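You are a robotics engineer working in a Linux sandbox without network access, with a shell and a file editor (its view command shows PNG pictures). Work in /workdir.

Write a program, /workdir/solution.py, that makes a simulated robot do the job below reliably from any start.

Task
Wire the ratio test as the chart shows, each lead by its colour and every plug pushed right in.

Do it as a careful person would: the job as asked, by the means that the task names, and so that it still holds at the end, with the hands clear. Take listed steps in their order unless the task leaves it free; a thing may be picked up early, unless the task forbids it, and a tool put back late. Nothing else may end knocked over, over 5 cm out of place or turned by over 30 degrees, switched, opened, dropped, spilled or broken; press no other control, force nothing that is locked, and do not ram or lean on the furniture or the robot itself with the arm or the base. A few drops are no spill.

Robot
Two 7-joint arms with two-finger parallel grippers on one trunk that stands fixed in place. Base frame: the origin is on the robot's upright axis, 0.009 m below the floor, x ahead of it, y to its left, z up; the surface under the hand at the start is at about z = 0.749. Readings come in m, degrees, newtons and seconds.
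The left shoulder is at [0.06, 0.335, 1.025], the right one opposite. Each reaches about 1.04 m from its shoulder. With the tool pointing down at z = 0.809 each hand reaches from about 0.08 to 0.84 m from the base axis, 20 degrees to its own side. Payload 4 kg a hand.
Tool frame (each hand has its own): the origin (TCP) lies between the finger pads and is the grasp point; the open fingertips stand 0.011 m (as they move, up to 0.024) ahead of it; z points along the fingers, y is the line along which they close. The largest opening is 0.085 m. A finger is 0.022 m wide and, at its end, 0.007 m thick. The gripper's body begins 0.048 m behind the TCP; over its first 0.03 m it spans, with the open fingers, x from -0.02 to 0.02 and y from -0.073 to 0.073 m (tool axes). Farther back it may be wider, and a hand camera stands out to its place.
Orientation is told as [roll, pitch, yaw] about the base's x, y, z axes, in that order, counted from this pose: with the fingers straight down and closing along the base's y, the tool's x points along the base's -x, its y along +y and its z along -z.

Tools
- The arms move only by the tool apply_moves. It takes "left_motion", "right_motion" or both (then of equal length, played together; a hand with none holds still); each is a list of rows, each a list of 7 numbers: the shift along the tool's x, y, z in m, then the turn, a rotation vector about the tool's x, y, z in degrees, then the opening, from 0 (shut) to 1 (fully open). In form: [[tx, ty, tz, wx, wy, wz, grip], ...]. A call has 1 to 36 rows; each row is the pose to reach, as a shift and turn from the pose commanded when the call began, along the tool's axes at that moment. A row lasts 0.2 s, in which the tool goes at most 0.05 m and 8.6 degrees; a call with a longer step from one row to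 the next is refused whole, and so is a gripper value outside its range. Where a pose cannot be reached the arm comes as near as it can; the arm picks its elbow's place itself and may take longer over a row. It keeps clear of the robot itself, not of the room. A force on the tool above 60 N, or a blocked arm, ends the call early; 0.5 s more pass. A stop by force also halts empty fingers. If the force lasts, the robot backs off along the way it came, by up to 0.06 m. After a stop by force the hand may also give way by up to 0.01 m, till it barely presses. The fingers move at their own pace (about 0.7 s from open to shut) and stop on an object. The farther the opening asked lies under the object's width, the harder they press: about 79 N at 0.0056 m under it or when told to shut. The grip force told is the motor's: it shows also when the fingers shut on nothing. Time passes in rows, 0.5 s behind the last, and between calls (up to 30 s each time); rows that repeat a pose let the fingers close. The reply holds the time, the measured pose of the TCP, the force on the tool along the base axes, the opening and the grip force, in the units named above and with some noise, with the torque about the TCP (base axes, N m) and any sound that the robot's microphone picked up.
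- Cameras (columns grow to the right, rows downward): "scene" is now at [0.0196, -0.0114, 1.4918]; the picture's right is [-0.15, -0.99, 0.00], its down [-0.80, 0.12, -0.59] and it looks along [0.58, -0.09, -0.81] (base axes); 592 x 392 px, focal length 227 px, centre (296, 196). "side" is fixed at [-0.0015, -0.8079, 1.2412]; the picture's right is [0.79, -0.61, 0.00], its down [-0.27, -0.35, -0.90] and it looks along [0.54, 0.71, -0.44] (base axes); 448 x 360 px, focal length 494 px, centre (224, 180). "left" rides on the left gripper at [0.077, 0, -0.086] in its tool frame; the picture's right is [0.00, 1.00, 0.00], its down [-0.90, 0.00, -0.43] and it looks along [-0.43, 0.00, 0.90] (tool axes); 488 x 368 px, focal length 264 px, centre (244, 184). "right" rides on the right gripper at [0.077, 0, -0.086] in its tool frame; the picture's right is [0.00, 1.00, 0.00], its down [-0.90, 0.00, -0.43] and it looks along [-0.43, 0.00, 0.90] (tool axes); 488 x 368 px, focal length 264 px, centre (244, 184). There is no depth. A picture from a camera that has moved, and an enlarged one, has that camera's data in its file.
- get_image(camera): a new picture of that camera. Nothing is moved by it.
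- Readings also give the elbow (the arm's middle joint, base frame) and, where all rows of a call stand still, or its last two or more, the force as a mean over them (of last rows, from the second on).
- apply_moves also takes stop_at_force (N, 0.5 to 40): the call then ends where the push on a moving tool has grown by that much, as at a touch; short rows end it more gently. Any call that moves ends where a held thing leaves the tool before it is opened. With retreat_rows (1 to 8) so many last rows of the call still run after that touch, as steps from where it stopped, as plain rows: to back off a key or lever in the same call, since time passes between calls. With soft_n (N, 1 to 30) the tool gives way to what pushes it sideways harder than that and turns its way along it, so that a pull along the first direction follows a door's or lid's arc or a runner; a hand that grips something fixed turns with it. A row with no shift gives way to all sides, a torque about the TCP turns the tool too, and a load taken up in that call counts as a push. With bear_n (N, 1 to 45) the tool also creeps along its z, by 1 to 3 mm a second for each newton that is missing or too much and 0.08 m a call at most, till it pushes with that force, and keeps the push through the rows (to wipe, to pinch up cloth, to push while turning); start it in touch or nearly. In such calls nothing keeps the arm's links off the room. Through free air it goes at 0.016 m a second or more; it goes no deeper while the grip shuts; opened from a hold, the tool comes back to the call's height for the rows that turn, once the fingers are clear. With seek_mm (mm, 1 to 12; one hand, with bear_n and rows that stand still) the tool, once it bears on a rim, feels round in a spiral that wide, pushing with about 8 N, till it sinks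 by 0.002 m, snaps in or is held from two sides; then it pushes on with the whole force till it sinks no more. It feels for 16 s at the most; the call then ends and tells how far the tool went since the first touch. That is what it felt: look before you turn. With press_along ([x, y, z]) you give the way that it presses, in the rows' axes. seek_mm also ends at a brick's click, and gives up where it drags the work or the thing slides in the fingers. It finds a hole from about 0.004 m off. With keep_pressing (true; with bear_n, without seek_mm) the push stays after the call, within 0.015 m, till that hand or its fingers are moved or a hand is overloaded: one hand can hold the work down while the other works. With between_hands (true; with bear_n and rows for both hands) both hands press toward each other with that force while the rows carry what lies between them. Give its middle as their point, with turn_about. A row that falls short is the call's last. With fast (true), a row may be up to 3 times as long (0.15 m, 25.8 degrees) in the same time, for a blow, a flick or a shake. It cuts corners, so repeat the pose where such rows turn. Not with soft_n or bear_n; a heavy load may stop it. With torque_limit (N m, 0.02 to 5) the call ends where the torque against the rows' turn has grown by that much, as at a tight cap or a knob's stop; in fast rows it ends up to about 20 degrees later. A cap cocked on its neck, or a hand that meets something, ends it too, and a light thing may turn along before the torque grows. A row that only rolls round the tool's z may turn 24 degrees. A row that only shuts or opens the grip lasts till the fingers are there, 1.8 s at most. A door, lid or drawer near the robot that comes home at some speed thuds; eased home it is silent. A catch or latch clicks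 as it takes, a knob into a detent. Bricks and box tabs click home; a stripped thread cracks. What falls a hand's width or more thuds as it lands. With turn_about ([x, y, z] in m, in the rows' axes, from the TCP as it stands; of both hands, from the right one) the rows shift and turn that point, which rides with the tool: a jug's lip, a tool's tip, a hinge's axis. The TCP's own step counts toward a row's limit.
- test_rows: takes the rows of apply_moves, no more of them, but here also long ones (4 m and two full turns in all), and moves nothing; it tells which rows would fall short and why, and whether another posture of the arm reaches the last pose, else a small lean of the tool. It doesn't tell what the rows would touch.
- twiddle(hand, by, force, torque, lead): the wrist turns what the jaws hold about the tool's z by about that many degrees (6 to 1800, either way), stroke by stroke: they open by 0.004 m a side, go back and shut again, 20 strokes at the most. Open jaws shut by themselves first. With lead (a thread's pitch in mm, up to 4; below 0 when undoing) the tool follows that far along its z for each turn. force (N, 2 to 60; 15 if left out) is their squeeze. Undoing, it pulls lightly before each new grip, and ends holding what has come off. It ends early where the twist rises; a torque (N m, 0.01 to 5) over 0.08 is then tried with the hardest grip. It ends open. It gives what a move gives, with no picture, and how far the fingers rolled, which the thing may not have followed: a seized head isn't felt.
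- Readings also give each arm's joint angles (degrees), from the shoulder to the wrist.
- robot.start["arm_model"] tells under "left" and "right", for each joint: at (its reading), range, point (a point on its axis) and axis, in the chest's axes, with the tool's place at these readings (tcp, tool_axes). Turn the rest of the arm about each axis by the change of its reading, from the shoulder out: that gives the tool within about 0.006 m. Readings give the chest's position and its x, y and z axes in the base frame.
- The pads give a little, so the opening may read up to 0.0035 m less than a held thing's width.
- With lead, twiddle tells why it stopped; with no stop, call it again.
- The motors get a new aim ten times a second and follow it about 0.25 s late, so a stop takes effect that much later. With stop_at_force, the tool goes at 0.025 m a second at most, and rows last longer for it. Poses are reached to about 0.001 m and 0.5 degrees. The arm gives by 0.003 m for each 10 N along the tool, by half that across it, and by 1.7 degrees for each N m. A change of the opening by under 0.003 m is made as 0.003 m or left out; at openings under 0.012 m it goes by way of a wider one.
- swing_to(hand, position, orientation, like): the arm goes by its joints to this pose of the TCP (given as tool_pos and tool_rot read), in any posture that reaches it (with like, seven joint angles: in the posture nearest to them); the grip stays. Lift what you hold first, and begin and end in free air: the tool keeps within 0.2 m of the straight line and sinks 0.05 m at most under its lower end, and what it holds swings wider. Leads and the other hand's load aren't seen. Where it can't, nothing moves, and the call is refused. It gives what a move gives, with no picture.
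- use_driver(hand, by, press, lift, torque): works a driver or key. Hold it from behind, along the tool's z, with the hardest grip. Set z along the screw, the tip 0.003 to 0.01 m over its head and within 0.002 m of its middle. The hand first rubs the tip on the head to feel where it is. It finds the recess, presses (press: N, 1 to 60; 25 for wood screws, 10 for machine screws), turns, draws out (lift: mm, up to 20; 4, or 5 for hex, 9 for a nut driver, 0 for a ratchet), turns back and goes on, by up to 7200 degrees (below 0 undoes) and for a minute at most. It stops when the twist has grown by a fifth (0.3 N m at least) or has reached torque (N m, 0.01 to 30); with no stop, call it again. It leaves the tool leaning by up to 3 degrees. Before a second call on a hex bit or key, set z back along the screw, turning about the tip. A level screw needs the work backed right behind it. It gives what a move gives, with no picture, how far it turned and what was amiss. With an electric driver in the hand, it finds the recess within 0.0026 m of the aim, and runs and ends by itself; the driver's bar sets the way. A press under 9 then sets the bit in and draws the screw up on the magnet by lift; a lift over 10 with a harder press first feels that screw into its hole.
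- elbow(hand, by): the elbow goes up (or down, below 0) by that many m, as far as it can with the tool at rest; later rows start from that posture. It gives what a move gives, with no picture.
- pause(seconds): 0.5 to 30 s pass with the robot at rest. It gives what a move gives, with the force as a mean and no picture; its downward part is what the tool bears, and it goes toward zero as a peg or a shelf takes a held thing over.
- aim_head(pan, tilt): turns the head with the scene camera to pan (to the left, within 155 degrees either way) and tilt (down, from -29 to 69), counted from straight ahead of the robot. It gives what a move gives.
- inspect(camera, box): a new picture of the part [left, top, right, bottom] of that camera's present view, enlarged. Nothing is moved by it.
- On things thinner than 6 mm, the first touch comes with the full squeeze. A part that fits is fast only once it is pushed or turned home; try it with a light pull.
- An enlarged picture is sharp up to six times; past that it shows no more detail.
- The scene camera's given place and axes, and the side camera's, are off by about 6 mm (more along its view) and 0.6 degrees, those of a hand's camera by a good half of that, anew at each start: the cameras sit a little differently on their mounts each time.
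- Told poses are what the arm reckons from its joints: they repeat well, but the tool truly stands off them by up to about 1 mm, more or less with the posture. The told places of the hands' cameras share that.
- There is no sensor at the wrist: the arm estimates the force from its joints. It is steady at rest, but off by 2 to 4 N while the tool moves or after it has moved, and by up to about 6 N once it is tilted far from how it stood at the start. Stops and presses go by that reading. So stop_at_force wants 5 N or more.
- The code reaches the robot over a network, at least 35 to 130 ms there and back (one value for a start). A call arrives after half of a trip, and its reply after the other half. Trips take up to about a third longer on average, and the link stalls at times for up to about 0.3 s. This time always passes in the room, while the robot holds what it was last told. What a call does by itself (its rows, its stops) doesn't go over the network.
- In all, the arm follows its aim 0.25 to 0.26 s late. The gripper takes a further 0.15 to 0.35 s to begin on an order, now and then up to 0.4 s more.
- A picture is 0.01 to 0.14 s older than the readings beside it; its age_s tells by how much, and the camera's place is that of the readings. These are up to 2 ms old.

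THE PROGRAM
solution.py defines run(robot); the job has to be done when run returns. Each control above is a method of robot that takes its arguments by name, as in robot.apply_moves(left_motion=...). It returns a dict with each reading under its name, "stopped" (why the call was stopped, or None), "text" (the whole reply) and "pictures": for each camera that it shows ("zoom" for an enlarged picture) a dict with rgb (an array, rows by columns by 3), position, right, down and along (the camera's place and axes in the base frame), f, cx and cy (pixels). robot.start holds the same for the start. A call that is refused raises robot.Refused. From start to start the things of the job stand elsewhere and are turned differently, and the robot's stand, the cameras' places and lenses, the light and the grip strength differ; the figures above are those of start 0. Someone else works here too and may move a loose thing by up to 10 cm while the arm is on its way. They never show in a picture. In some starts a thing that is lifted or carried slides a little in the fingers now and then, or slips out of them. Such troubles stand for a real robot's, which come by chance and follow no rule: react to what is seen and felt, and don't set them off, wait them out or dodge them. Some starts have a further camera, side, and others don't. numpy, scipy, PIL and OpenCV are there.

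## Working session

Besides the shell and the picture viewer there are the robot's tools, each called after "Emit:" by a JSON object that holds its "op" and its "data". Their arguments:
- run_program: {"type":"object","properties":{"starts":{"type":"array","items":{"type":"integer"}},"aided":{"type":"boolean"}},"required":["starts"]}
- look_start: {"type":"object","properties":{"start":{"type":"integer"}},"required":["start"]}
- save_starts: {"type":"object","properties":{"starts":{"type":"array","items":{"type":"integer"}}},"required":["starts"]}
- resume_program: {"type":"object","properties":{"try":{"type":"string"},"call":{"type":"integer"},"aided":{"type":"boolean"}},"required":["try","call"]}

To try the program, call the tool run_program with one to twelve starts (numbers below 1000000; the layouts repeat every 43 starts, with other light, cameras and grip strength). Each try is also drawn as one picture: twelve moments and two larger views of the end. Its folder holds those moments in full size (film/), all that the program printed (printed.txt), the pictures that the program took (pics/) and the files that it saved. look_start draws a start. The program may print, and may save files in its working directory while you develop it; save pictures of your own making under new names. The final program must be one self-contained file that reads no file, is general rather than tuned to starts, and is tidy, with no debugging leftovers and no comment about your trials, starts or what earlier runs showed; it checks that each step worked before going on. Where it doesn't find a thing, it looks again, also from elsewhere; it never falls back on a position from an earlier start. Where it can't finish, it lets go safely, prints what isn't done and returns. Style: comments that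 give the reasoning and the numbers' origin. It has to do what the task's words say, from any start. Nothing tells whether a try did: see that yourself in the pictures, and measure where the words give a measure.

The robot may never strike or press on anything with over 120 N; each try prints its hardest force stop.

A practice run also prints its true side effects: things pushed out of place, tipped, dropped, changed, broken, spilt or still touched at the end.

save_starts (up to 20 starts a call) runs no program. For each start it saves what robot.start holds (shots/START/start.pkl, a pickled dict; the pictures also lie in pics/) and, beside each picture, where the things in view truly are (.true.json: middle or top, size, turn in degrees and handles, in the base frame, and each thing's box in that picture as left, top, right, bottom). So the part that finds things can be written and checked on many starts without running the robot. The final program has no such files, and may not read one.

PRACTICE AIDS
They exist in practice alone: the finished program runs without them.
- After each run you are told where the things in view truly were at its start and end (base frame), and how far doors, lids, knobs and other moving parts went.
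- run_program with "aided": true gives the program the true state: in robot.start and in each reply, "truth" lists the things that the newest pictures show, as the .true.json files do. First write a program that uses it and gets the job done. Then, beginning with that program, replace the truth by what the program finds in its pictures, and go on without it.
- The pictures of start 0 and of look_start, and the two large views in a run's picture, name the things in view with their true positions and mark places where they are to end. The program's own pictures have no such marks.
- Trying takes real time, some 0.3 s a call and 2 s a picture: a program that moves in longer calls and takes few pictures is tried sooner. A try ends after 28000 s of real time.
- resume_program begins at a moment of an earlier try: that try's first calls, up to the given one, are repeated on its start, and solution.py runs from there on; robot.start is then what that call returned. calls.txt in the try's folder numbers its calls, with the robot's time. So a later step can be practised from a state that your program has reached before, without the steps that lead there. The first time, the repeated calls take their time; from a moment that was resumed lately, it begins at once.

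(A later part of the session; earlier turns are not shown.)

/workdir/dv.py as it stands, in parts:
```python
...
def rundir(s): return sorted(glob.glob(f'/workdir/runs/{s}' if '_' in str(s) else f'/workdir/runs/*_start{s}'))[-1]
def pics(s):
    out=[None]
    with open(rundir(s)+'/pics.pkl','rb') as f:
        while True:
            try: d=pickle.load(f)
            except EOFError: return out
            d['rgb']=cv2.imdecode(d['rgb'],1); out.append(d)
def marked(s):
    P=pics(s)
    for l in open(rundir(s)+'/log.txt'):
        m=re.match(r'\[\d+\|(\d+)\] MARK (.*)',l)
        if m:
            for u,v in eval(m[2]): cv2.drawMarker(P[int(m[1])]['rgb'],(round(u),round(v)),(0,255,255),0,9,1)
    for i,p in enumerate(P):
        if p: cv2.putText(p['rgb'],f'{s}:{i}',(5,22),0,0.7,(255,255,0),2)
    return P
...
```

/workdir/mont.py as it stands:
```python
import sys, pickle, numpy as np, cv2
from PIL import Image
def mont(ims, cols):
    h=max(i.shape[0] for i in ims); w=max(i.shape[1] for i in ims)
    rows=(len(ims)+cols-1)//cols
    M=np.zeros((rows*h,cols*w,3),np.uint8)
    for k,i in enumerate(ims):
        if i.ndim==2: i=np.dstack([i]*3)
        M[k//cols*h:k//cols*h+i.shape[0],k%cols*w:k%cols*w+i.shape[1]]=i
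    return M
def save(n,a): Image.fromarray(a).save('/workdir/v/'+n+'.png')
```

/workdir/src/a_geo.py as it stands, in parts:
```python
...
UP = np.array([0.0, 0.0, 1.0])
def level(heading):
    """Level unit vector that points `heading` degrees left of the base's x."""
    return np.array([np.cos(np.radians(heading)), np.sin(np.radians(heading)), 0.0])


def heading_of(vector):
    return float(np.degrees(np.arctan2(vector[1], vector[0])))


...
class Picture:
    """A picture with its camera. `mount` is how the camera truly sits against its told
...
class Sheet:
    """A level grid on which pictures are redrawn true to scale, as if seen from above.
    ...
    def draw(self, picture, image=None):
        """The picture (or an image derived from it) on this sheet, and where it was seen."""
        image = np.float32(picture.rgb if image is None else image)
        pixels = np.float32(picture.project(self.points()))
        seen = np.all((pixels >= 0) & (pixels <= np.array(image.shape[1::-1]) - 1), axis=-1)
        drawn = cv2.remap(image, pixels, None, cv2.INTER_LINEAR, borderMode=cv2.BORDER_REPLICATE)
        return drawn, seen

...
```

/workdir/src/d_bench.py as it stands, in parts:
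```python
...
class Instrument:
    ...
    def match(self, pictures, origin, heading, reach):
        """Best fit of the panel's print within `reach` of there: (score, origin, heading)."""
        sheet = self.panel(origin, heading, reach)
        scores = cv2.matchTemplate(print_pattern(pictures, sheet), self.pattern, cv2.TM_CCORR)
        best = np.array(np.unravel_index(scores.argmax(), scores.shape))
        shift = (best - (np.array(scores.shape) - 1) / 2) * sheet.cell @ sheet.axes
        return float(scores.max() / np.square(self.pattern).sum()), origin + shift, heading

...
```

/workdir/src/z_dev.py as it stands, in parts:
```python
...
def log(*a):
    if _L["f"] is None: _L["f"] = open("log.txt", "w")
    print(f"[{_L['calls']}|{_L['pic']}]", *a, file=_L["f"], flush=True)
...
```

Emit:
{"op": "run_program", "data": {"starts": [5,1,2,4], "aided": true}}

```text
start 5: the program ran to its end; ended at 769 s after 479 calls; force stops 0; side effects: none; picture: runs/014_start5/film.png
truly, at the start (base frame, m): red lead middle [0.398, -0.112, 0.745]; red plug middle [0.416, 0.113, 0.748], turned -3.0 degrees; red plug middle [0.385, -0.337, 0.748], turned -5.0 degrees; black lead middle [0.334, -0.034, 0.744]; black plug middle [0.346, 0.165, 0.748], turned -47.0 degrees; black plug middle [0.303, -0.232, 0.748], turned -38.0 degrees; yellow lead middle [0.456, -0.125, 0.744]; yellow plug middle [0.454, 0.121, 0.748], turned -174.0 degrees; yellow plug middle [0.451, -0.364, 0.748], turned -11.0 degrees; blue lead middle [0.388, -0.015, 0.745]; blue plug middle [0.418, 0.207, 0.748], turned -12.0 degrees; blue plug middle [0.368, -0.239, 0.748], turned 174.0 degrees; white lead middle [0.484, -0.034, 0.744]; white plug middle [0.505, 0.172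, 0.748], turned -6.0 degrees; white plug middle [0.462, -0.241, 0.748], turned -6.0 degrees; transformer under test middle [0.556, -0.363, 0.793], turned -91.0 degrees
truly, at the end (base frame, m): red lead middle [0.574, -0.104, 0.824]; red plug middle [0.493, -0.296, 0.757], turned 154.0 degrees; red plug middle [0.592, 0.043, 0.824], turned -144.0 degrees; black lead middle [0.531, 0.099, 0.804]; black plug middle [0.349, 0.151, 0.748], turned -110.0 degrees; black plug middle [0.583, 0.003, 0.823], turned -172.0 degrees; yellow lead middle [0.542, -0.178, 0.809]; yellow plug middle [0.569, -0.058, 0.824], turned -7.0 degrees; yellow plug middle [0.448, -0.359, 0.748], turned -33.0 degrees; blue lead middle [0.554, -0.269, 0.84]; blue plug middle [0.579, -0.239, 0.823], turned -25.0 degrees; blue plug middle [0.529, -0.383, 0.833], turned 36.0 degrees; white lead middle [0.586, -0.132, 0.853]; white plug middle [0.559, -0.098, 0.826], turned -57.0 degrees; white plug middle [0.591, -0.199, 0.823], turned 1.0 degrees; rating plate middle [0.626, 0.649, 0.759], turned -95.0 degrees
blue plug: the left hand didn't get where it should
blue lead: the left hand didn't get where it should
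black lead: it isn't where it seemed to lie
black lead: it isn't where it seemed to lie
white lead: it isn't where it seemed to lie
yellow lead: the left hand didn't get where it should
yellow lead: it isn't where it seemed to lie
yellow lead: the left hand didn't get where it should
black lead: it isn't where it seemed to lie
yellow lead: it isn't where it seemed to lie
7 seated; 17 extra

start 1: the program ran to its end; ended at 1030 s after 627 calls; force stops 0; side effects: none; picture: runs/014_start1/film.png
truly, at the start (base frame, m): red lead middle [0.403, -0.061, 0.74]; red plug middle [0.48, 0.152, 0.741], turned -115.0 degrees; red plug middle [0.334, -0.277, 0.74], turned -18.0 degrees; black lead middle [0.445, 0.115, 0.737]; black plug middle [0.539, 0.322, 0.74], turned 156.0 degrees; black plug middle [0.355, -0.094, 0.74], turned -24.0 degrees; yellow lead middle [0.511, -0.127, 0.74]; yellow plug middle [0.474, 0.097, 0.74], turned 7.0 degrees; yellow plug middle [0.464, -0.347, 0.74], turned 143.0 degrees; blue lead middle [0.436, 0.05, 0.74]; blue plug middle [0.48, 0.263, 0.74], turned -23.0 degrees; blue plug middle [0.432, -0.17, 0.74], turned -164.0 degrees; white lead middle [0.506, -0.037, 0.737]; white plug middle [0.547, 0.166, 0.74], turned -12.0 degrees; white plug middle [0.459, -0.238, 0.74], turned 166.0 degrees; burden box middle [0.603, -0.159, 0.768], turned -90.0 degrees
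truly, at the end (base frame, m): red lead middle [0.604, 0.131, 0.853]; red plug middle [0.631, 0.26, 0.826], turned -41.0 degrees; red plug middle [0.607, 0.104, 0.816], turned -129.0 degrees; black lead middle [0.581, -0.033, 0.827]; black plug middle [0.538, 0.145, 0.754], turned 171.0 degrees; black plug middle [0.512, -0.152, 0.758], turned 5.0 degrees; yellow lead middle [0.582, -0.107, 0.857]; yellow plug middle [0.582, 0.004, 0.816], turned -82.0 degrees; yellow plug middle [0.589, -0.289, 0.826], turned -149.0 degrees; blue lead middle [0.589, -0.214, 0.843]; blue plug middle [0.578, -0.18, 0.816], turned -20.0 degrees; blue plug middle [0.578, -0.329, 0.826], turned -68.0 degrees; white lead middle [0.552, -0.014, 0.801]; white plug middle [0.545, 0.154, 0.74], turned -12.0 degrees; white plug middle [0.577, -0.139, 0.816], turned -162.0 degrees; resistor board middle [0.429, -0.796, 0.741], turned -100.0 degrees
red plug: the held plug's pin doesn't show
black lead: it isn't where it seemed to lie
yellow plug: the pin doesn't find the socket
yellow plug: the held plug's pin doesn't show
yellow plug: the plug doesn't go home
yellow plug: the socket doesn't show
yellow plug: the socket doesn't show
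yellow plug: stopped in row 7 (right hand): the force on the tool changed by as much as was asked; the commanded pose now lies on the row's line, as far along as the tool got
yellow plug: stopped in row 7 (right hand): the held thing left the tool; the commanded pose is now the measured one
yellow lead: it isn't where it seemed to lie
white lead: there is no room for the fingers
white lead: it isn't where it seemed to lie
white lead: it isn't where it seemed to lie
white lead: it isn't where it seemed to lie
white lead: it isn't where it seemed to lie
black lead: it isn't where it seemed to lie
7 seated; 17 extra

start 2: the program ran to its end; ended at 1028 s after 592 calls; force stops 0; side effects: none; picture: runs/014_start2/film.png
truly, at the start (base frame, m): red lead middle [0.484, -0.11, 0.745]; red plug middle [0.482, 0.111, 0.747], turned -172.0 degrees; red plug middle [0.4, -0.31, 0.747], turned 138.0 degrees; black lead middle [0.402, -0.07, 0.743]; black plug middle [0.446, 0.145, 0.747], turned -178.0 degrees; black plug middle [0.324, -0.277, 0.747], turned -16.0 degrees; yellow lead middle [0.496, -0.11, 0.743]; yellow plug middle [0.529, 0.115, 0.747], turned -149.0 degrees; yellow plug middle [0.423, -0.339, 0.747], turned -18.0 degrees; blue lead middle [0.435, -0.097, 0.743]; blue plug middle [0.467, 0.119, 0.747], turned -14.0 degrees; blue plug middle [0.357, -0.294, 0.747], turned -39.0 degrees; white lead middle [0.536, -0.136, 0.743]; white plug middle [0.588, 0.042, 0.747], turned -151.0 degrees; white plug middle [0.53, -0.324, 0.747], turned 30.0 degrees; burden box middle [0.635, -0.275, 0.774], turned -105.0 degrees
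truly, at the end (base frame, m): red lead middle [0.674, 0.035, 0.85]; red plug middle [0.7, 0.147, 0.83], turned 82.0 degrees; red plug middle [0.653, 0.002, 0.821], turned 122.0 degrees; black lead middle [0.4, -0.07, 0.743]; black plug middle [0.452, 0.147, 0.747], turned -9.0 degrees; black plug middle [0.323, -0.278, 0.747], turned -18.0 degrees; yellow lead middle [0.574, -0.26, 0.814]; yellow plug middle [0.633, -0.097, 0.821], turned -51.0 degrees; yellow plug middle [0.413, -0.356, 0.746], turned -106.0 degrees; blue lead middle [0.527, -0.041, 0.75]; blue plug middle [0.52, 0.084, 0.747], turned -51.0 degrees; blue plug middle [0.452, -0.25, 0.746], turned -24.0 degrees; white lead middle [0.645, -0.206, 0.926]; white plug middle [0.625, -0.136, 0.821], turned -65.0 degrees; white plug middle [0.616, -0.249, 0.821], turned 162.0 degrees; transformer under test middle [0.589, -0.413, 0.791], turned -102.0 degrees
black lead: it isn't where it seemed to lie
white plug: stopped in row 5 (right hand): the held thing left the tool; the commanded pose is now the measured one
black lead: it isn't where it seemed to lie
yellow plug: the pin doesn't find the socket
yellow lead: it isn't where it seemed to lie
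yellow plug: the pin doesn't find the socket
black lead: it isn't where it seemed to lie
blue plug: the socket doesn't show
blue plug: the socket doesn't show
blue plug: the socket doesn't show
blue plug: the socket doesn't show
blue plug: the socket doesn't show
blue plug: the socket doesn't show
blue plug: the left hand didn't get where it should
blue lead: the left hand didn't get where it should
blue plug: the socket doesn't show
5 seated; 19 extra

start 4: the program ran to its end; ended at 1160 s after 632 calls; force stops 0; side effects: none; picture: runs/014_start4/film.png
truly, at the start (base frame, m): red lead middle [0.585, -0.015, 0.744]; red plug middle [0.68, 0.19, 0.748], turned -37.0 degrees; red plug middle [0.536, -0.237, 0.748], turned -11.0 degrees; black lead middle [0.376, -0.036, 0.744]; black plug middle [0.422, 0.161, 0.748], turned -32.0 degrees; black plug middle [0.32, -0.229, 0.748], turned -31.0 degrees; yellow lead middle [0.476, -0.062, 0.744]; yellow plug middle [0.538, 0.174, 0.748], turned -15.0 degrees; yellow plug middle [0.401, -0.287, 0.748], turned -177.0 degrees; blue lead middle [0.449, 0.086, 0.744]; blue plug middle [0.486, 0.31, 0.748], turned -9.0 degrees; blue plug middle [0.411, -0.138, 0.748], turned -10.0 degrees; white lead middle [0.529, -0.137, 0.744]; white plug middle [0.576, 0.062, 0.748], turned -12.0 degrees; white plug middle [0.468, -0.33, 0.748], turned 168.0 degrees; burden box middle [0.609, -0.22, 0.776], turned -104.0 degrees
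truly, at the end (base frame, m): red lead middle [0.651, 0.018, 0.806]; red plug middle [0.688, 0.168, 0.748], turned -22.0 degrees; red plug middle [0.685, 0.029, 0.824], turned 156.0 degrees; black lead middle [0.399, -0.005, 0.745]; black plug middle [0.421, 0.163, 0.748], turned -44.0 degrees; black plug middle [0.34, -0.152, 0.748], turned -60.0 degrees; yellow lead middle [0.507, 0.086, 0.745]; yellow plug middle [0.579, 0.278, 0.748], turned -145.0 degrees; yellow plug middle [0.405, -0.13, 0.748], turned -31.0 degrees; blue lead middle [0.564, -0.329, 0.844]; blue plug middle [0.579, -0.234, 0.824], turned -21.0 degrees; blue plug middle [0.557, -0.387, 0.834], turned 175.0 degrees; white lead middle [0.663, -0.19, 0.871]; white plug middle [0.635, -0.107, 0.824], turned -53.0 degrees; white plug middle [0.589, -0.194, 0.824], turned 108.0 degrees; resistor board middle [0.395, -0.848, 0.749], turned -105.0 degrees
blue plug: the left hand didn't get where it should
blue lead: the left hand didn't get where it should
yellow plug: stopped in row 5 (left hand): the force on the tool changed by as much as was asked; the commanded pose now lies on the row's line, as far along as the tool got
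yellow plug: stopped in row 5 (left hand): the force on the tool changed by as much as was asked; the commanded pose now lies on the row's line, as far along as the tool got
black lead: it isn't where it seemed to lie
yellow plug: stopped in row 6 (left hand): the force on the tool changed by as much as was asked; the commanded pose now lies on the row's line, as far along as the tool got
yellow plug: the pin doesn't find the socket
yellow plug: the pin doesn't find the socket
yellow plug: stopped in row 5 (left hand): the force on the tool changed by as much as was asked; the commanded pose now lies on the row's line, as far along as the tool got
yellow plug: the pin doesn't find the socket
yellow plug: stopped in row 5 (left hand): the force on the tool changed by as much as was asked; the commanded pose now lies on the row's line, as far along as the tool got
yellow plug: stopped in row 5 (left hand): the force on the tool changed by as much as was asked; the commanded pose now lies on the row's line, as far along as the tool got
yellow plug: stopped in row 5 (left hand): the force on the tool changed by as much as was asked; the commanded pose now lies on the row's line, as far along as the tool got
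yellow plug: stopped in row 6 (left hand): the force on the tool changed by as much as was asked; the commanded pose now lies on the row's line, as far along as the tool got
yellow lead: it isn't where it seemed to lie
yellow lead: it isn't where it seemed to lie
5 seated; 19 extra
```

```bash
cd /workdir && cat > sm.py <<'E'
import sys,re
from dv import rundir
# sm.py start[:from:to] ... compact per-step summary
for a in sys.argv[1:]:
    s,*r=a.split(':'); steps=[]
    for l in open(rundir(s)+'/log.txt'):
        m=re.match(r'\[(\d+)\|(\d+)\] +(\w+) (.*)',l)
        if not m: continue
        k,t=m[3],re.sub(r' +',' ',m[4]).replace('[ ','[').replace(' ]',']').replace('. ',' ').replace('.]',']').replace('array','').replace('0.','.')
        if k=='plan': steps.append(f'{m[1]}|{m[2]} '+m[4].split('[')[0]+re.sub(r' +',' ','['+m[4].split('[',1)[1]).replace('. ',' ').replace('[ ','[').replace(' ]',']'))
        elif not steps: continue
        elif k=='near': steps[-1]+=' n'+re.sub(r' +',' ',m[4].split('(')[0]).replace('. ',' ').replace('.]',']').replace('[ ','[').strip()
        elif k=='touch' and ' ' in t: steps[-1]+=' t'+m[4].replace(' 0.0','/')
        elif k=='held': steps[-1]+=' h'+str([round(float(v)) for v in m[4].split(']')[0][1:].split()]).replace(' ','')
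        elif k in('sunk','home'): steps[-1]+=f' {k} '+m[4].replace(' True','!').replace(' False','?')
        elif k=='NOTE': steps[-1]+=' '+re.sub(r' +',' ',m[4])
        elif k=='TROUBLE': steps[-1]+=' !!'+re.sub(r'stopped in row \d+ \(\w+ hand\): ','',m[4])[:28]
    print('==',rundir(s)[14:],len(steps))
    for i,x in list(enumerate(steps))[slice(*[int(v) for v in r]) if r else slice(None)]:
        if r or not x.endswith('!'): print(i,x[:260])
E
python3 sm.py 5:0:24
```

```text
== 014_start5 24
0 46|23 red 2 1.0 r [0.38 -0.33 0.75 85.67 -15 0] [23 50.] 1.1 n[0 0] 0 0.86 t0.2/128 h[0,2,-2] h[0,2,-3] sunk 4.8 home 17.2!
1 77|31 blue 7 1.0 l [0.42 0.2 0.75 -85.83 -15 0] [-53 50.] 1.2 n[0 -0] -2 0.84 t0.1/124 h[0,2,1] h[1,3,0] sunk 5.0 home 17.3!
2 109|39 blue 9 -3.0 l [0.37 -0.23 0.75 49.83 -15 0] [-13 20.] 1.2 n[0 0] -2 0.78 t0.4/128 !!the left hand didn't get whe !!the left hand didn't get whe
3 125|44 blue 9 -2.5 r [0.4 -0.31 0.75 48.83 -15 0] [59 50.] 1.6 n[0 -1] 2 0.83 t0.1/12 h[4,3,-2] h[3,3,-2] sunk 5.3 home 17.3!
4 158|52 yellow 4 1.2 r [0.45 0.12 0.75 -84 -15 0] [-25 20.] 0.9 n[0 0] -1 0.89 t0.2/128 h[-2,3,-4] h[0,4,-4] sunk 4.9 home 16.9!
5 187|60 white 5 1.5 l [0.5 0.17 0.75 -95.17 -15 0] [-37 50.] 1.0 n[1 -0] -1 0.83 t0.4/128 h[-1,3,-2] h[0,4,-2] sunk 5.0 home 16.0!
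6 221|68 white 6 -3.0 r [0.47 -0.23 0.75 88.33 -15 0] [-5 50.] 12.1 n[0 -0] 2 0.84 t0.1/128 lay [-0.02 0. 0. 0. ]
7 237|73 white 6 -2.5 r [0.45 -0.23 0.75 74.67 -15 0] [-5 20.] 11.5 n[-1 -0] 7 0.85 t0.3/124 lay [-0.02 0. 0. 0. ]
8 254|78 white 6 -2.0 r [0.44 -0.23 0.75 57.33 -15 0] [-5 50.] 12.1 n[-2 -0] 9 0.85 t0.2/12 lay [ 0. -0.02 0. 0. ]
9 270|83 white 6 -1.5 r [0.44 -0.25 0.75 48 -15 0] [-5 20.] 11.9 n[-2 0] 9 0.85 t0.3/12 lay [-0.02 0. 0. 0. ]
10 286|88 black 3 2.9 l [0.31 -0.23 0.75 52.5 -15 0] [-13 20.] 0.8 n[2 0] 0 0.75 t0.3/128 h[-1,3,-2] h[3,5,-2] sunk 4.8 home 16.8!
11 317|96 black 1 -3.0 r [0.36 0.16 0.75 -27.5 -15 0] [-17 20.] 0.6 !!it isn't where it seemed to 
12 325|101 black 1 4.1 r [0.21 -0.46 0.75 77.83 0 0] [-29 20.] 38.7 !!it isn't where it seemed to 
13 333|106 white None 5.0 r [0.48 -0.2 0.75 30.75 0 0] None 0.3 !!it isn't where it seemed to 
14 341|111 yellow 8 5.2 l [0.46 -0.35 0.75 64.5 0 -20] [-1 20.] 1.5 !!the left hand didn't get whe
15 348|115 yellow 8 0.5 r [0.5 -0.23 0.75 -143.17 -15 4] [35 20.] 1.7 !!it isn't where it seemed to 
16 357|120 white None 8.1 r [0.46 -0.22 0.75 30.3 0 0] None 0.3 n[-5 6] 9 1.0 t0.1/024 lay [-0.04 0.14 0. 0. ]
17 373|125 white 6 -0.0 l [0.38 -0.1 0.75 28.5 -15 0] [-17 50.] 0.3 n[-1 -0] 0 0.85 t0.4/128 h[-1,3,-2] h[-1,3,-2] sunk 4.8 home 17.2!
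18 407|133 yellow 8 2.8 l [0.48 -0.25 0.75 49 -15 -8] [-37 50.] 2.1 !!the left hand didn't get whe
19 414|137 black None 8.4 l [0.28 0.12 0.75 -96.38 0 0] None 0.9 !!it isn't where it seemed to 
20 422|142 black None 9.5 l [0.39 0.14 0.75 -16.4 0 0] None 0.2 n[-2 2] -2 1.0 t0.1/024 lay [0. 0. 0. 0.]
21 438|147 black None 10.1 l [0.42 0.13 0.75 0.23 0 0] None 0.2 n[-2 1] -1 1.0 t0.3/032 lay [0. 0. 0. 0.]
22 454|152 black None 10.7 l [0.44 0.13 0.75 -1.51 0 0] None 0.2 n[-2 1] 1 1.0 t0.0/032 lay [0. 0. 0. 0.]
23 471|157 yellow 8 11.2 r [0.47 -0.33 0.75 77.83 0 -24] [35 50.] 13.9 !!it isn't where it seemed to 
```

```bash
cd /workdir && grep -B1 "TROUBLE.*hand didn" runs/014_start*/log.txt | grep " mv" | cut -c10-170;  grep -E "^\[(221|317|325|341|348)\|.*\] (white|black|yellow|red)" runs/014_start5/log.txt | cut -c1-170; cat > hv.py <<'E'
from dv import *
from a_geo import *
# hv.py cols start:pic,... : head look that ended with this picture (rectified at table level) 
ims=[]
for a in sys.argv[2:]:
    s,sel=a.split(':'); P=pics(s)
    for i in eval('['+sel+']'):
        if i<0: i=len(P)+i
        if P[i]['camera']!='scene': im=cv2.resize(marked(s)[i]['rgb'],(530,400)); ims.append(np.pad(im,((0,0),(35,35),(0,0)))); continue
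        m=re.findall(r'\(\[([-\d., ]+)\]',[l for l in open(rundir(s)+'/log.txt') if ' scale ' in l][0]); o=np.array([eval(x) for x in m])
        hd=heading_of(o[0]-o[3])-90; sh=Sheet((o[0]+o[3])/2-0.03*level(hd)-0.07*UP,hd,0.56,0.84,0.0014); im=np.zeros((*sh.shape,3),np.uint8); j=i
        while P[j] and P[j]['camera']=='scene' and P[j]['f']>600 and j>i-6:
            d,seen=sh.draw(Picture(P[j],np.zeros(6))); im[seen]=d[seen]; j-=1
        im=im[:400,:600].copy(); cv2.putText(im,f'{s}:{i}',(5,22),0,0.7,(255,255,0),2); ims.append(im)
save('a',mont(ims,int(sys.argv[1])))
E
python3 hv.py 2 5:96,97,115,157
```

```text
start2/log.txt-[563|173]   mv l 26 [ 0.56  -0.428  0.903 -0.251 75.     0.   ] err [-97.4 162.2 -36.6  26.3 -71.9  -0.3] F [-0.8  2.   2. ] 0.0116 [ 57  76 -20  
start2/log.txt-[564|173]   mv l 14 [ 0.492 -0.413  0.903 -0.251 20.     0.   ] err [-30.3 148.8 -17.1  26.4 -16.8  -0.8] F [-1.4 -0.1 -0.4] 0.0116 [ 57  74 -17  
start4/log.txt-[82|31]   mv l 24 [ 0.557 -0.387  0.905  5.438 75.     0.   ] err [-88.1  83.8 -21.8 -13.5 -63.6   0. ] F [-0.7  0.8  1.9] 0.012 [ 61  75 -15   2 
start4/log.txt-[83|31]   mv l 8 [ 0.49  -0.364  0.905  5.438 20.     0.   ] err [-23.   63.2  -1.8 -13.7  -8.2  -0.3] F [0.6 2.2 1.5] 0.012 [ 61  73 -10   2  19 
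start5/log.txt-[117|40]   mv l 23 [  0.529  -0.383   0.905 -13.286  75.      0.   ] err [-114.9   85.1  -38.8   30.9  -72.6   -0.6] F [ 0.  -2.  -1.5] 0.0124 [ 6
start5/log.txt-[118|40]   mv l 10 [  0.46   -0.375   0.905 -13.286  20.      0.   ] err [-46.6  79.5 -19.5  30.3 -17.7  -1. ] F [ 0.2 -2.3  1.7] 0.0124 [ 61  75 
start5/log.txt-[342|111]   mv l 30 [ 0.446 -0.369  0.832 64.5   10.     0.   ] err [ -7.  161.3 144.1  -7.1   0.    0. ] F [-1.8 -2.3  0.2] 0.0168 [  59   68  -1
start5/log.txt-[408|133]   mv l 27 [ 0.465 -0.265  0.832 49.    10.     0.   ] err [ -5.8  54.4 130.4  -2.    0.3   0.2] F [ 1.1 -2.9  0.5] 0.0168 [  58   69  -1
[221|68] red [([0.508, -0.291], -142, 0.62)]
[221|68] black [([0.308, -0.226], -128, 0.81), ([0.341, 0.159], 42, 0.72), ([0.243, -0.342], 93, 0.54)]
[221|68] yellow [([0.458, -0.343], -116, 0.74), ([0.504, -0.228], 36, 0.53), ([0.467, -0.323], -101, 0.47)]
[221|68] white [([0.469, -0.231], -92, 0.77), ([0.235, -0.375], 87, 0.6)]
[317|96] red [([0.508, -0.291], -143, 0.61)]
[317|96] black [([0.357, 0.157], 152, 0.84), ([0.212, -0.441], -102, 0.57), ([0.228, -0.31], 78, 0.55)]
[317|96] yellow [([0.458, -0.343], -115, 0.74), ([0.502, -0.229], 37, 0.53), ([0.485, -0.243], -136, 0.52)]
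[317|96] white [([0.431, -0.239], -140, 0.76)]
[325|101] red [([0.508, -0.291], -143, 0.61)]
[325|101] black [([0.357, 0.157], 152, 0.84), ([0.212, -0.441], -102, 0.54), ([0.229, -0.308], 77, 0.54)]
[325|101] yellow [([0.458, -0.344], -115, 0.74), ([0.504, -0.228], 36, 0.53), ([0.468, -0.296], 98, 0.5)]
[325|101] white [([0.431, -0.239], -140, 0.76)]
[341|111] red [([0.508, -0.291], -142, 0.62)]
[341|111] black [([0.357, 0.157], 152, 0.85), ([0.212, -0.438], -101, 0.57), ([0.247, -0.173], 71, 0.51)]
[341|111] yellow [([0.458, -0.343], -116, 0.74), ([0.503, -0.228], 36, 0.53), ([0.485, -0.243], -136, 0.52)]
[341|111] white [([0.431, -0.239], -140, 0.76)]
[348|115] red [([0.507, -0.292], -142, 0.61)]
[348|115] black [([0.357, 0.157], 152, 0.84), ([0.213, -0.435], -104, 0.58), ([0.229, -0.307], 76, 0.54)]
[348|115] yellow [([0.458, -0.343], -115, 0.74), ([0.502, -0.229], 37, 0.53), ([0.467, -0.323], -101, 0.46)]
[348|115] white [([0.431, -0.239], -140, 0.76)]
```

View /workdir/v/a.png

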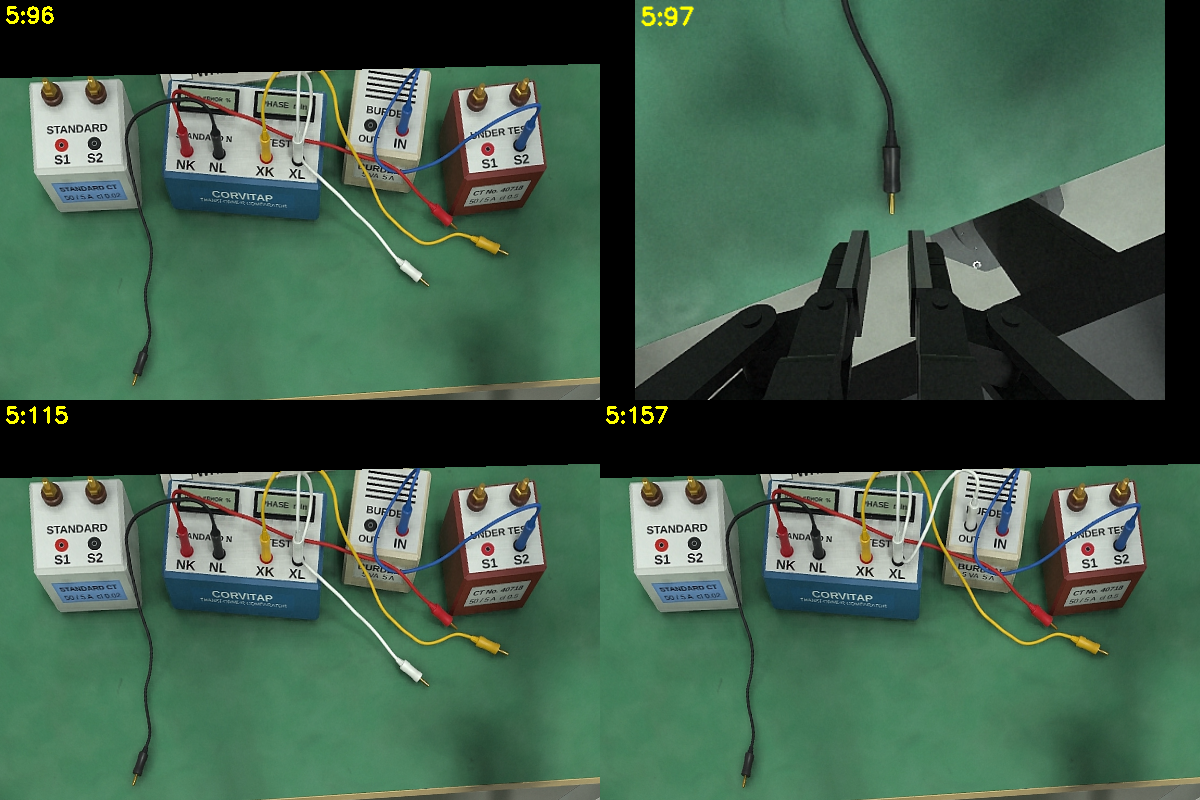

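```bash
cd /workdir && python3 sm.py 4:5:12 1:2:14 2:6:18 | grep -v "isn't where" | cut -c1-250
```

```text
== 014_start4 24
5 167|56 white 5 -2.5 l [0.55 0.05 0.75 -86.67 -15 0] [-32 50.] 0.7 n[-2 1] -1 0.71 t0.3/12 h[-1,3,-2] h[-1,3,-3] sunk 10.4 home 16.6!
6 198|64 yellow 4 1.4 l [0.53 0.16 0.75 -106.33 -15 0] [-20 50.] 0.5 n[1 8] 1 0.79 t0.2/127 h[-11,5,-14] !!the force on the tool change lay [0. 0.02 0. 0. ]
7 220|71 yellow 4 1.5 l [0.54 0.18 0.75 -99.5 -15 0] [-20 50.] 0.5 n[-1 6] 2 0.77 t0.1/12 h[-16,2,-45] !!the force on the tool change lay [0. 0.02 0. 0. ]
9 251|83 yellow 4 1.9 l [0.54 0.2 0.75 -97.83 -15 0] [-20 50.] 0.5 n[-0 8] 0 0.79 t0.2/12 h[-16,3,-37] !!the force on the tool change lay [0. 0.02 0. 0. ]
10 273|90 yellow 4 2.3 l [0.54 0.22 0.75 -98.67 -15 0] [-21 50.] 0.5 n[-1 7] 2 0.79 t-0.1/12 h[-10,5,-13] h[3,14,-9] sunk -0.3 h[-1,14,-14] h[2,17,-14] sunk -0.3 h[0,18,-16] h[1,18,-16] sunk -0.3 !!the pin doesn't find the soc lay [0. 0.02 0. 0. ]
11 321|102 yellow 4 2.8 l [0.54 0.24 0.75 -96.83 -15 0] [-21 50.] 0.5 n[-1 8] 1 0.81 t0.1/12 h[-11,5,-13] h[2,14,-8] sunk -0.1 h[9,12,-8] h[2,13,-9] sunk -0.1 h[6,12,-11] h[1,15,-12] sunk -0.1 !!the pin doesn't find the soc lay [0.02 0. 0. 0. ]
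== 014_start1 24
2 99|39 blue 7 1.0 l [0.48 0.26 0.74 -112.33 -15 0] [-36 50.] 1.2 n[1 1] 1 0.71 t0.1/12 h[0,2,-1] h[-1,2,-3] sunk 5.0 home 16.8!
3 131|47 blue 9 -3.0 r [0.44 -0.16 0.74 91.5 -15 0] [45 50.] 1.9 n[1 -1] -1 0.72 t0.1/12 h[0,2,-6] h[1,3,-6] sunk 5.9 home 17.0!
5 168|60 red 0 2.4 l [0.5 0.16 0.74 -60.83 0 0] [-25 20.] 0.8 n[1 1] 1 0.75 t0.3/12 lay [-0.04 0. 0. 0. ]
6 184|65 white 6 2.6 r [0.46 -0.23 0.74 77.33 -15 0] [36 20.] 1.7 n[0 1] 0 0.73 t0.2/12 h[0,2,-2] h[1,3,-2] sunk 7.3 home 17.0!
7 215|73 yellow 4 2.1 l [0.47 0.08 0.74 -84 -15 0] [-26 20.] 0.9 n[2 4] -3 0.74 t0.3/124 h[4,1,-4] h[8,15,-9] sunk -0.3 h[-1,16,-20] h[4,22,-20] sunk -0.2 h[1,22,-24] h[3,25,-24] sunk -0.1 !!the pin doesn't find the soc lay [-0.03 0. 0. 0. ]
8 264|85 yellow 4 2.6 r [0.44 0.08 0.74 -69.33 -15 0] [-14 20.] 0.7 n[-3 8] -14 0.78 t0.2/12 h[2,2,3] h[3,6,1] sunk 0.0 h[-3,7,-6] h[-5,24,-63] sunk -0.5 !!the held plug's pin doesn't  lay [-0.02 -0.01 0. 0. ]
9 306|96 yellow 4 2.6 r [0.42 0.08 0.74 -72.83 -15 0] [-14 20.] 0.6 n[-6 8] -4 0.77 t0.0/128 h[-10,7,9] h[7,22,20] sunk 2.6 home 25.3? home 16.5? home 20.3? !!the plug doesn't go home lay [0. 0.02 0. 0. ]
10 363|104 red 0 -0.4 r [0.47 0.13 0.74 -45.33 -15 -8] [-13 50.] 0.4 n[-0 0] -2 0.77 t-0.4/124 h[4,4,-2] h[3,4,-3] sunk 7.3 home 17.2!
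11 394|112 yellow 4 2.5 l [0.41 0.1 0.74 -43.5 -15 0] [-26 20.] 0.7 n[-7 5] -14 0.82 t-0.1/12 h[-8,7,14] h[6,22,22] sunk -0.1 h[-26,25,-16] !!the socket doesn't show lay [0.02 0.01 0. 0. ]
12 423|121 yellow 4 2.9 l [0.44 0.11 0.74 -36.83 -15 0] [-38 20.] 0.9 n[-9 5] -16 0.82 t0.1/12 h[-9,7,11] h[-8,27,-15] sunk -4.3 h[-19,27,-33] !!the socket doesn't show lay [0.02 0.02 0. 0. ]
13 454|130 yellow 8 5.0 r [0.48 -0.23 0.74 97.83 -15 0] [-39 50.] 1.7 n[0 -8] -6 0.78 t-0.0/12 h[1,2,-6] h[4,3,-6] sunk 5.2 home 17.2!
== 014_start2 24
6 168|57 yellow 4 3.2 l [0.54 0.1 0.75 -69.33 -15 0] [-35 50.] 0.9 n[-5 11] 6 0.79 t-0.4/124 h[-1,2,-4] h[1,4,-4] sunk 7.0 home 16.3!
7 201|65 yellow 8 -3.0 r [0.43 -0.32 0.75 81.33 -15 0] [-36 20.] 1.4 n[-3 -11] -5 0.89 t-0.5/12 h[-1,2,-6] h[-1,13,-10] sunk -0.5 h[7,11,-10] h[-2,16,-16] sunk 0.1 h[8,14,-11] h[-3,17,-18] sunk 0.0 !!the pin doesn't find the soc lay [ 0.02 -0.01 0. 0
9 259|82 yellow 8 3.0 r [0.43 -0.32 0.75 61.83 -15 0] [-36 20.] 1.4 n[-4 -10] 9 0.87 t-0.5/116 h[-1,2,0] h[-4,16,-16] sunk -0.4 h[8,13,-6] h[-5,19,-21] sunk -0.3 h[9,16,-9] h[-5,20,-23] sunk 0.1 !!the pin doesn't find the soc lay [ 0.02 -0.01 0. 0. ]
10 307|94 yellow 8 2.7 r [0.42 -0.37 0.75 -9.33 0 0] [-60 20.] 1.4 n[2 -1] 0 0.89 t-0.4/116 lay [ 0. 0.02 0. 30. ]
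12 331|104 red None 6.5 l [0.49 0.05 0.75 -75.82 0 0] None 0.4 n[3 3] 2 1.0 t-0.3/028 lay [-0.07 -0.07 0. 0. ]
13 347|109 blue 7 1.0 l [0.46 0.12 0.75 -104.5 -15 0] [-39 20.] 1.2 n[1 -0] 0 0.86 t-0.1/124 h[0,2,-2] !!the socket doesn't show lay [0.02 0. 0. 0. ]
14 370|116 blue 7 1.5 l [0.49 0.11 0.75 -61.83 -15 0] [-51 50.] 1.1 n[1 1] -1 0.85 t-0.2/12 h[0,2,-1] !!the socket doesn't show lay [0.02 0.01 0. 0. ]
15 392|123 blue 7 2.0 l [0.51 0.13 0.75 -47.17 -15 0] [-51 50.] 1.1 n[1 1] -1 0.73 t-0.3/12 h[0,2,-2] !!the socket doesn't show lay [0.01 0.02 0. 0. ]
16 414|130 red 2 2.0 r [0.37 -0.26 0.75 53.33 -15 0] [-47 20.] 1.7 n[-1 1] 6 0.87 t-0.3/124 h[2,1,5] h[0,0,6] sunk 10.6 home 16.7!
17 446|138 red 0 2.4 r [0.42 0.08 0.75 -44.5 0 0] [16 50.] 0.4 n[1 1] -1 0.7 t-0.0/116 lay [-0.02 -0.01 0. 0. ]
```

```bash
cd /workdir && python3 - <<'E'
from dv import *
ims=[]
for s,I in ((4,(67,93,94)),(1,(76,77,99)),(2,(68,69,112,119))):
    P=marked(s); ims+=[cv2.resize(P[i]['rgb'][:,134:354],(120,200),interpolation=cv2.INTER_AREA) for i in I]
a=np.hstack(ims); ims=[]
for s,i in ((4,65),(1,97),(2,66),(5,97)):
    ims.append(cv2.resize(pics(s)[i]['rgb'][100:250,169:319],(150,150))); ims.append(cv2.imread(glob.glob(rundir(s)+f'/d{i:03d}_*.png')[0])[65:215,65:215,::-1])
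b=np.hstack(ims)
c=cv2.imread(rundir(4)+'/d064_map.png')[100:400,150:950,::-1]
save('a',np.vstack([a,b,np.hstack([c,cv2.resize(pics(2)[111]['rgb'],(400,300))])]))
E
```

```text
(no output)
```

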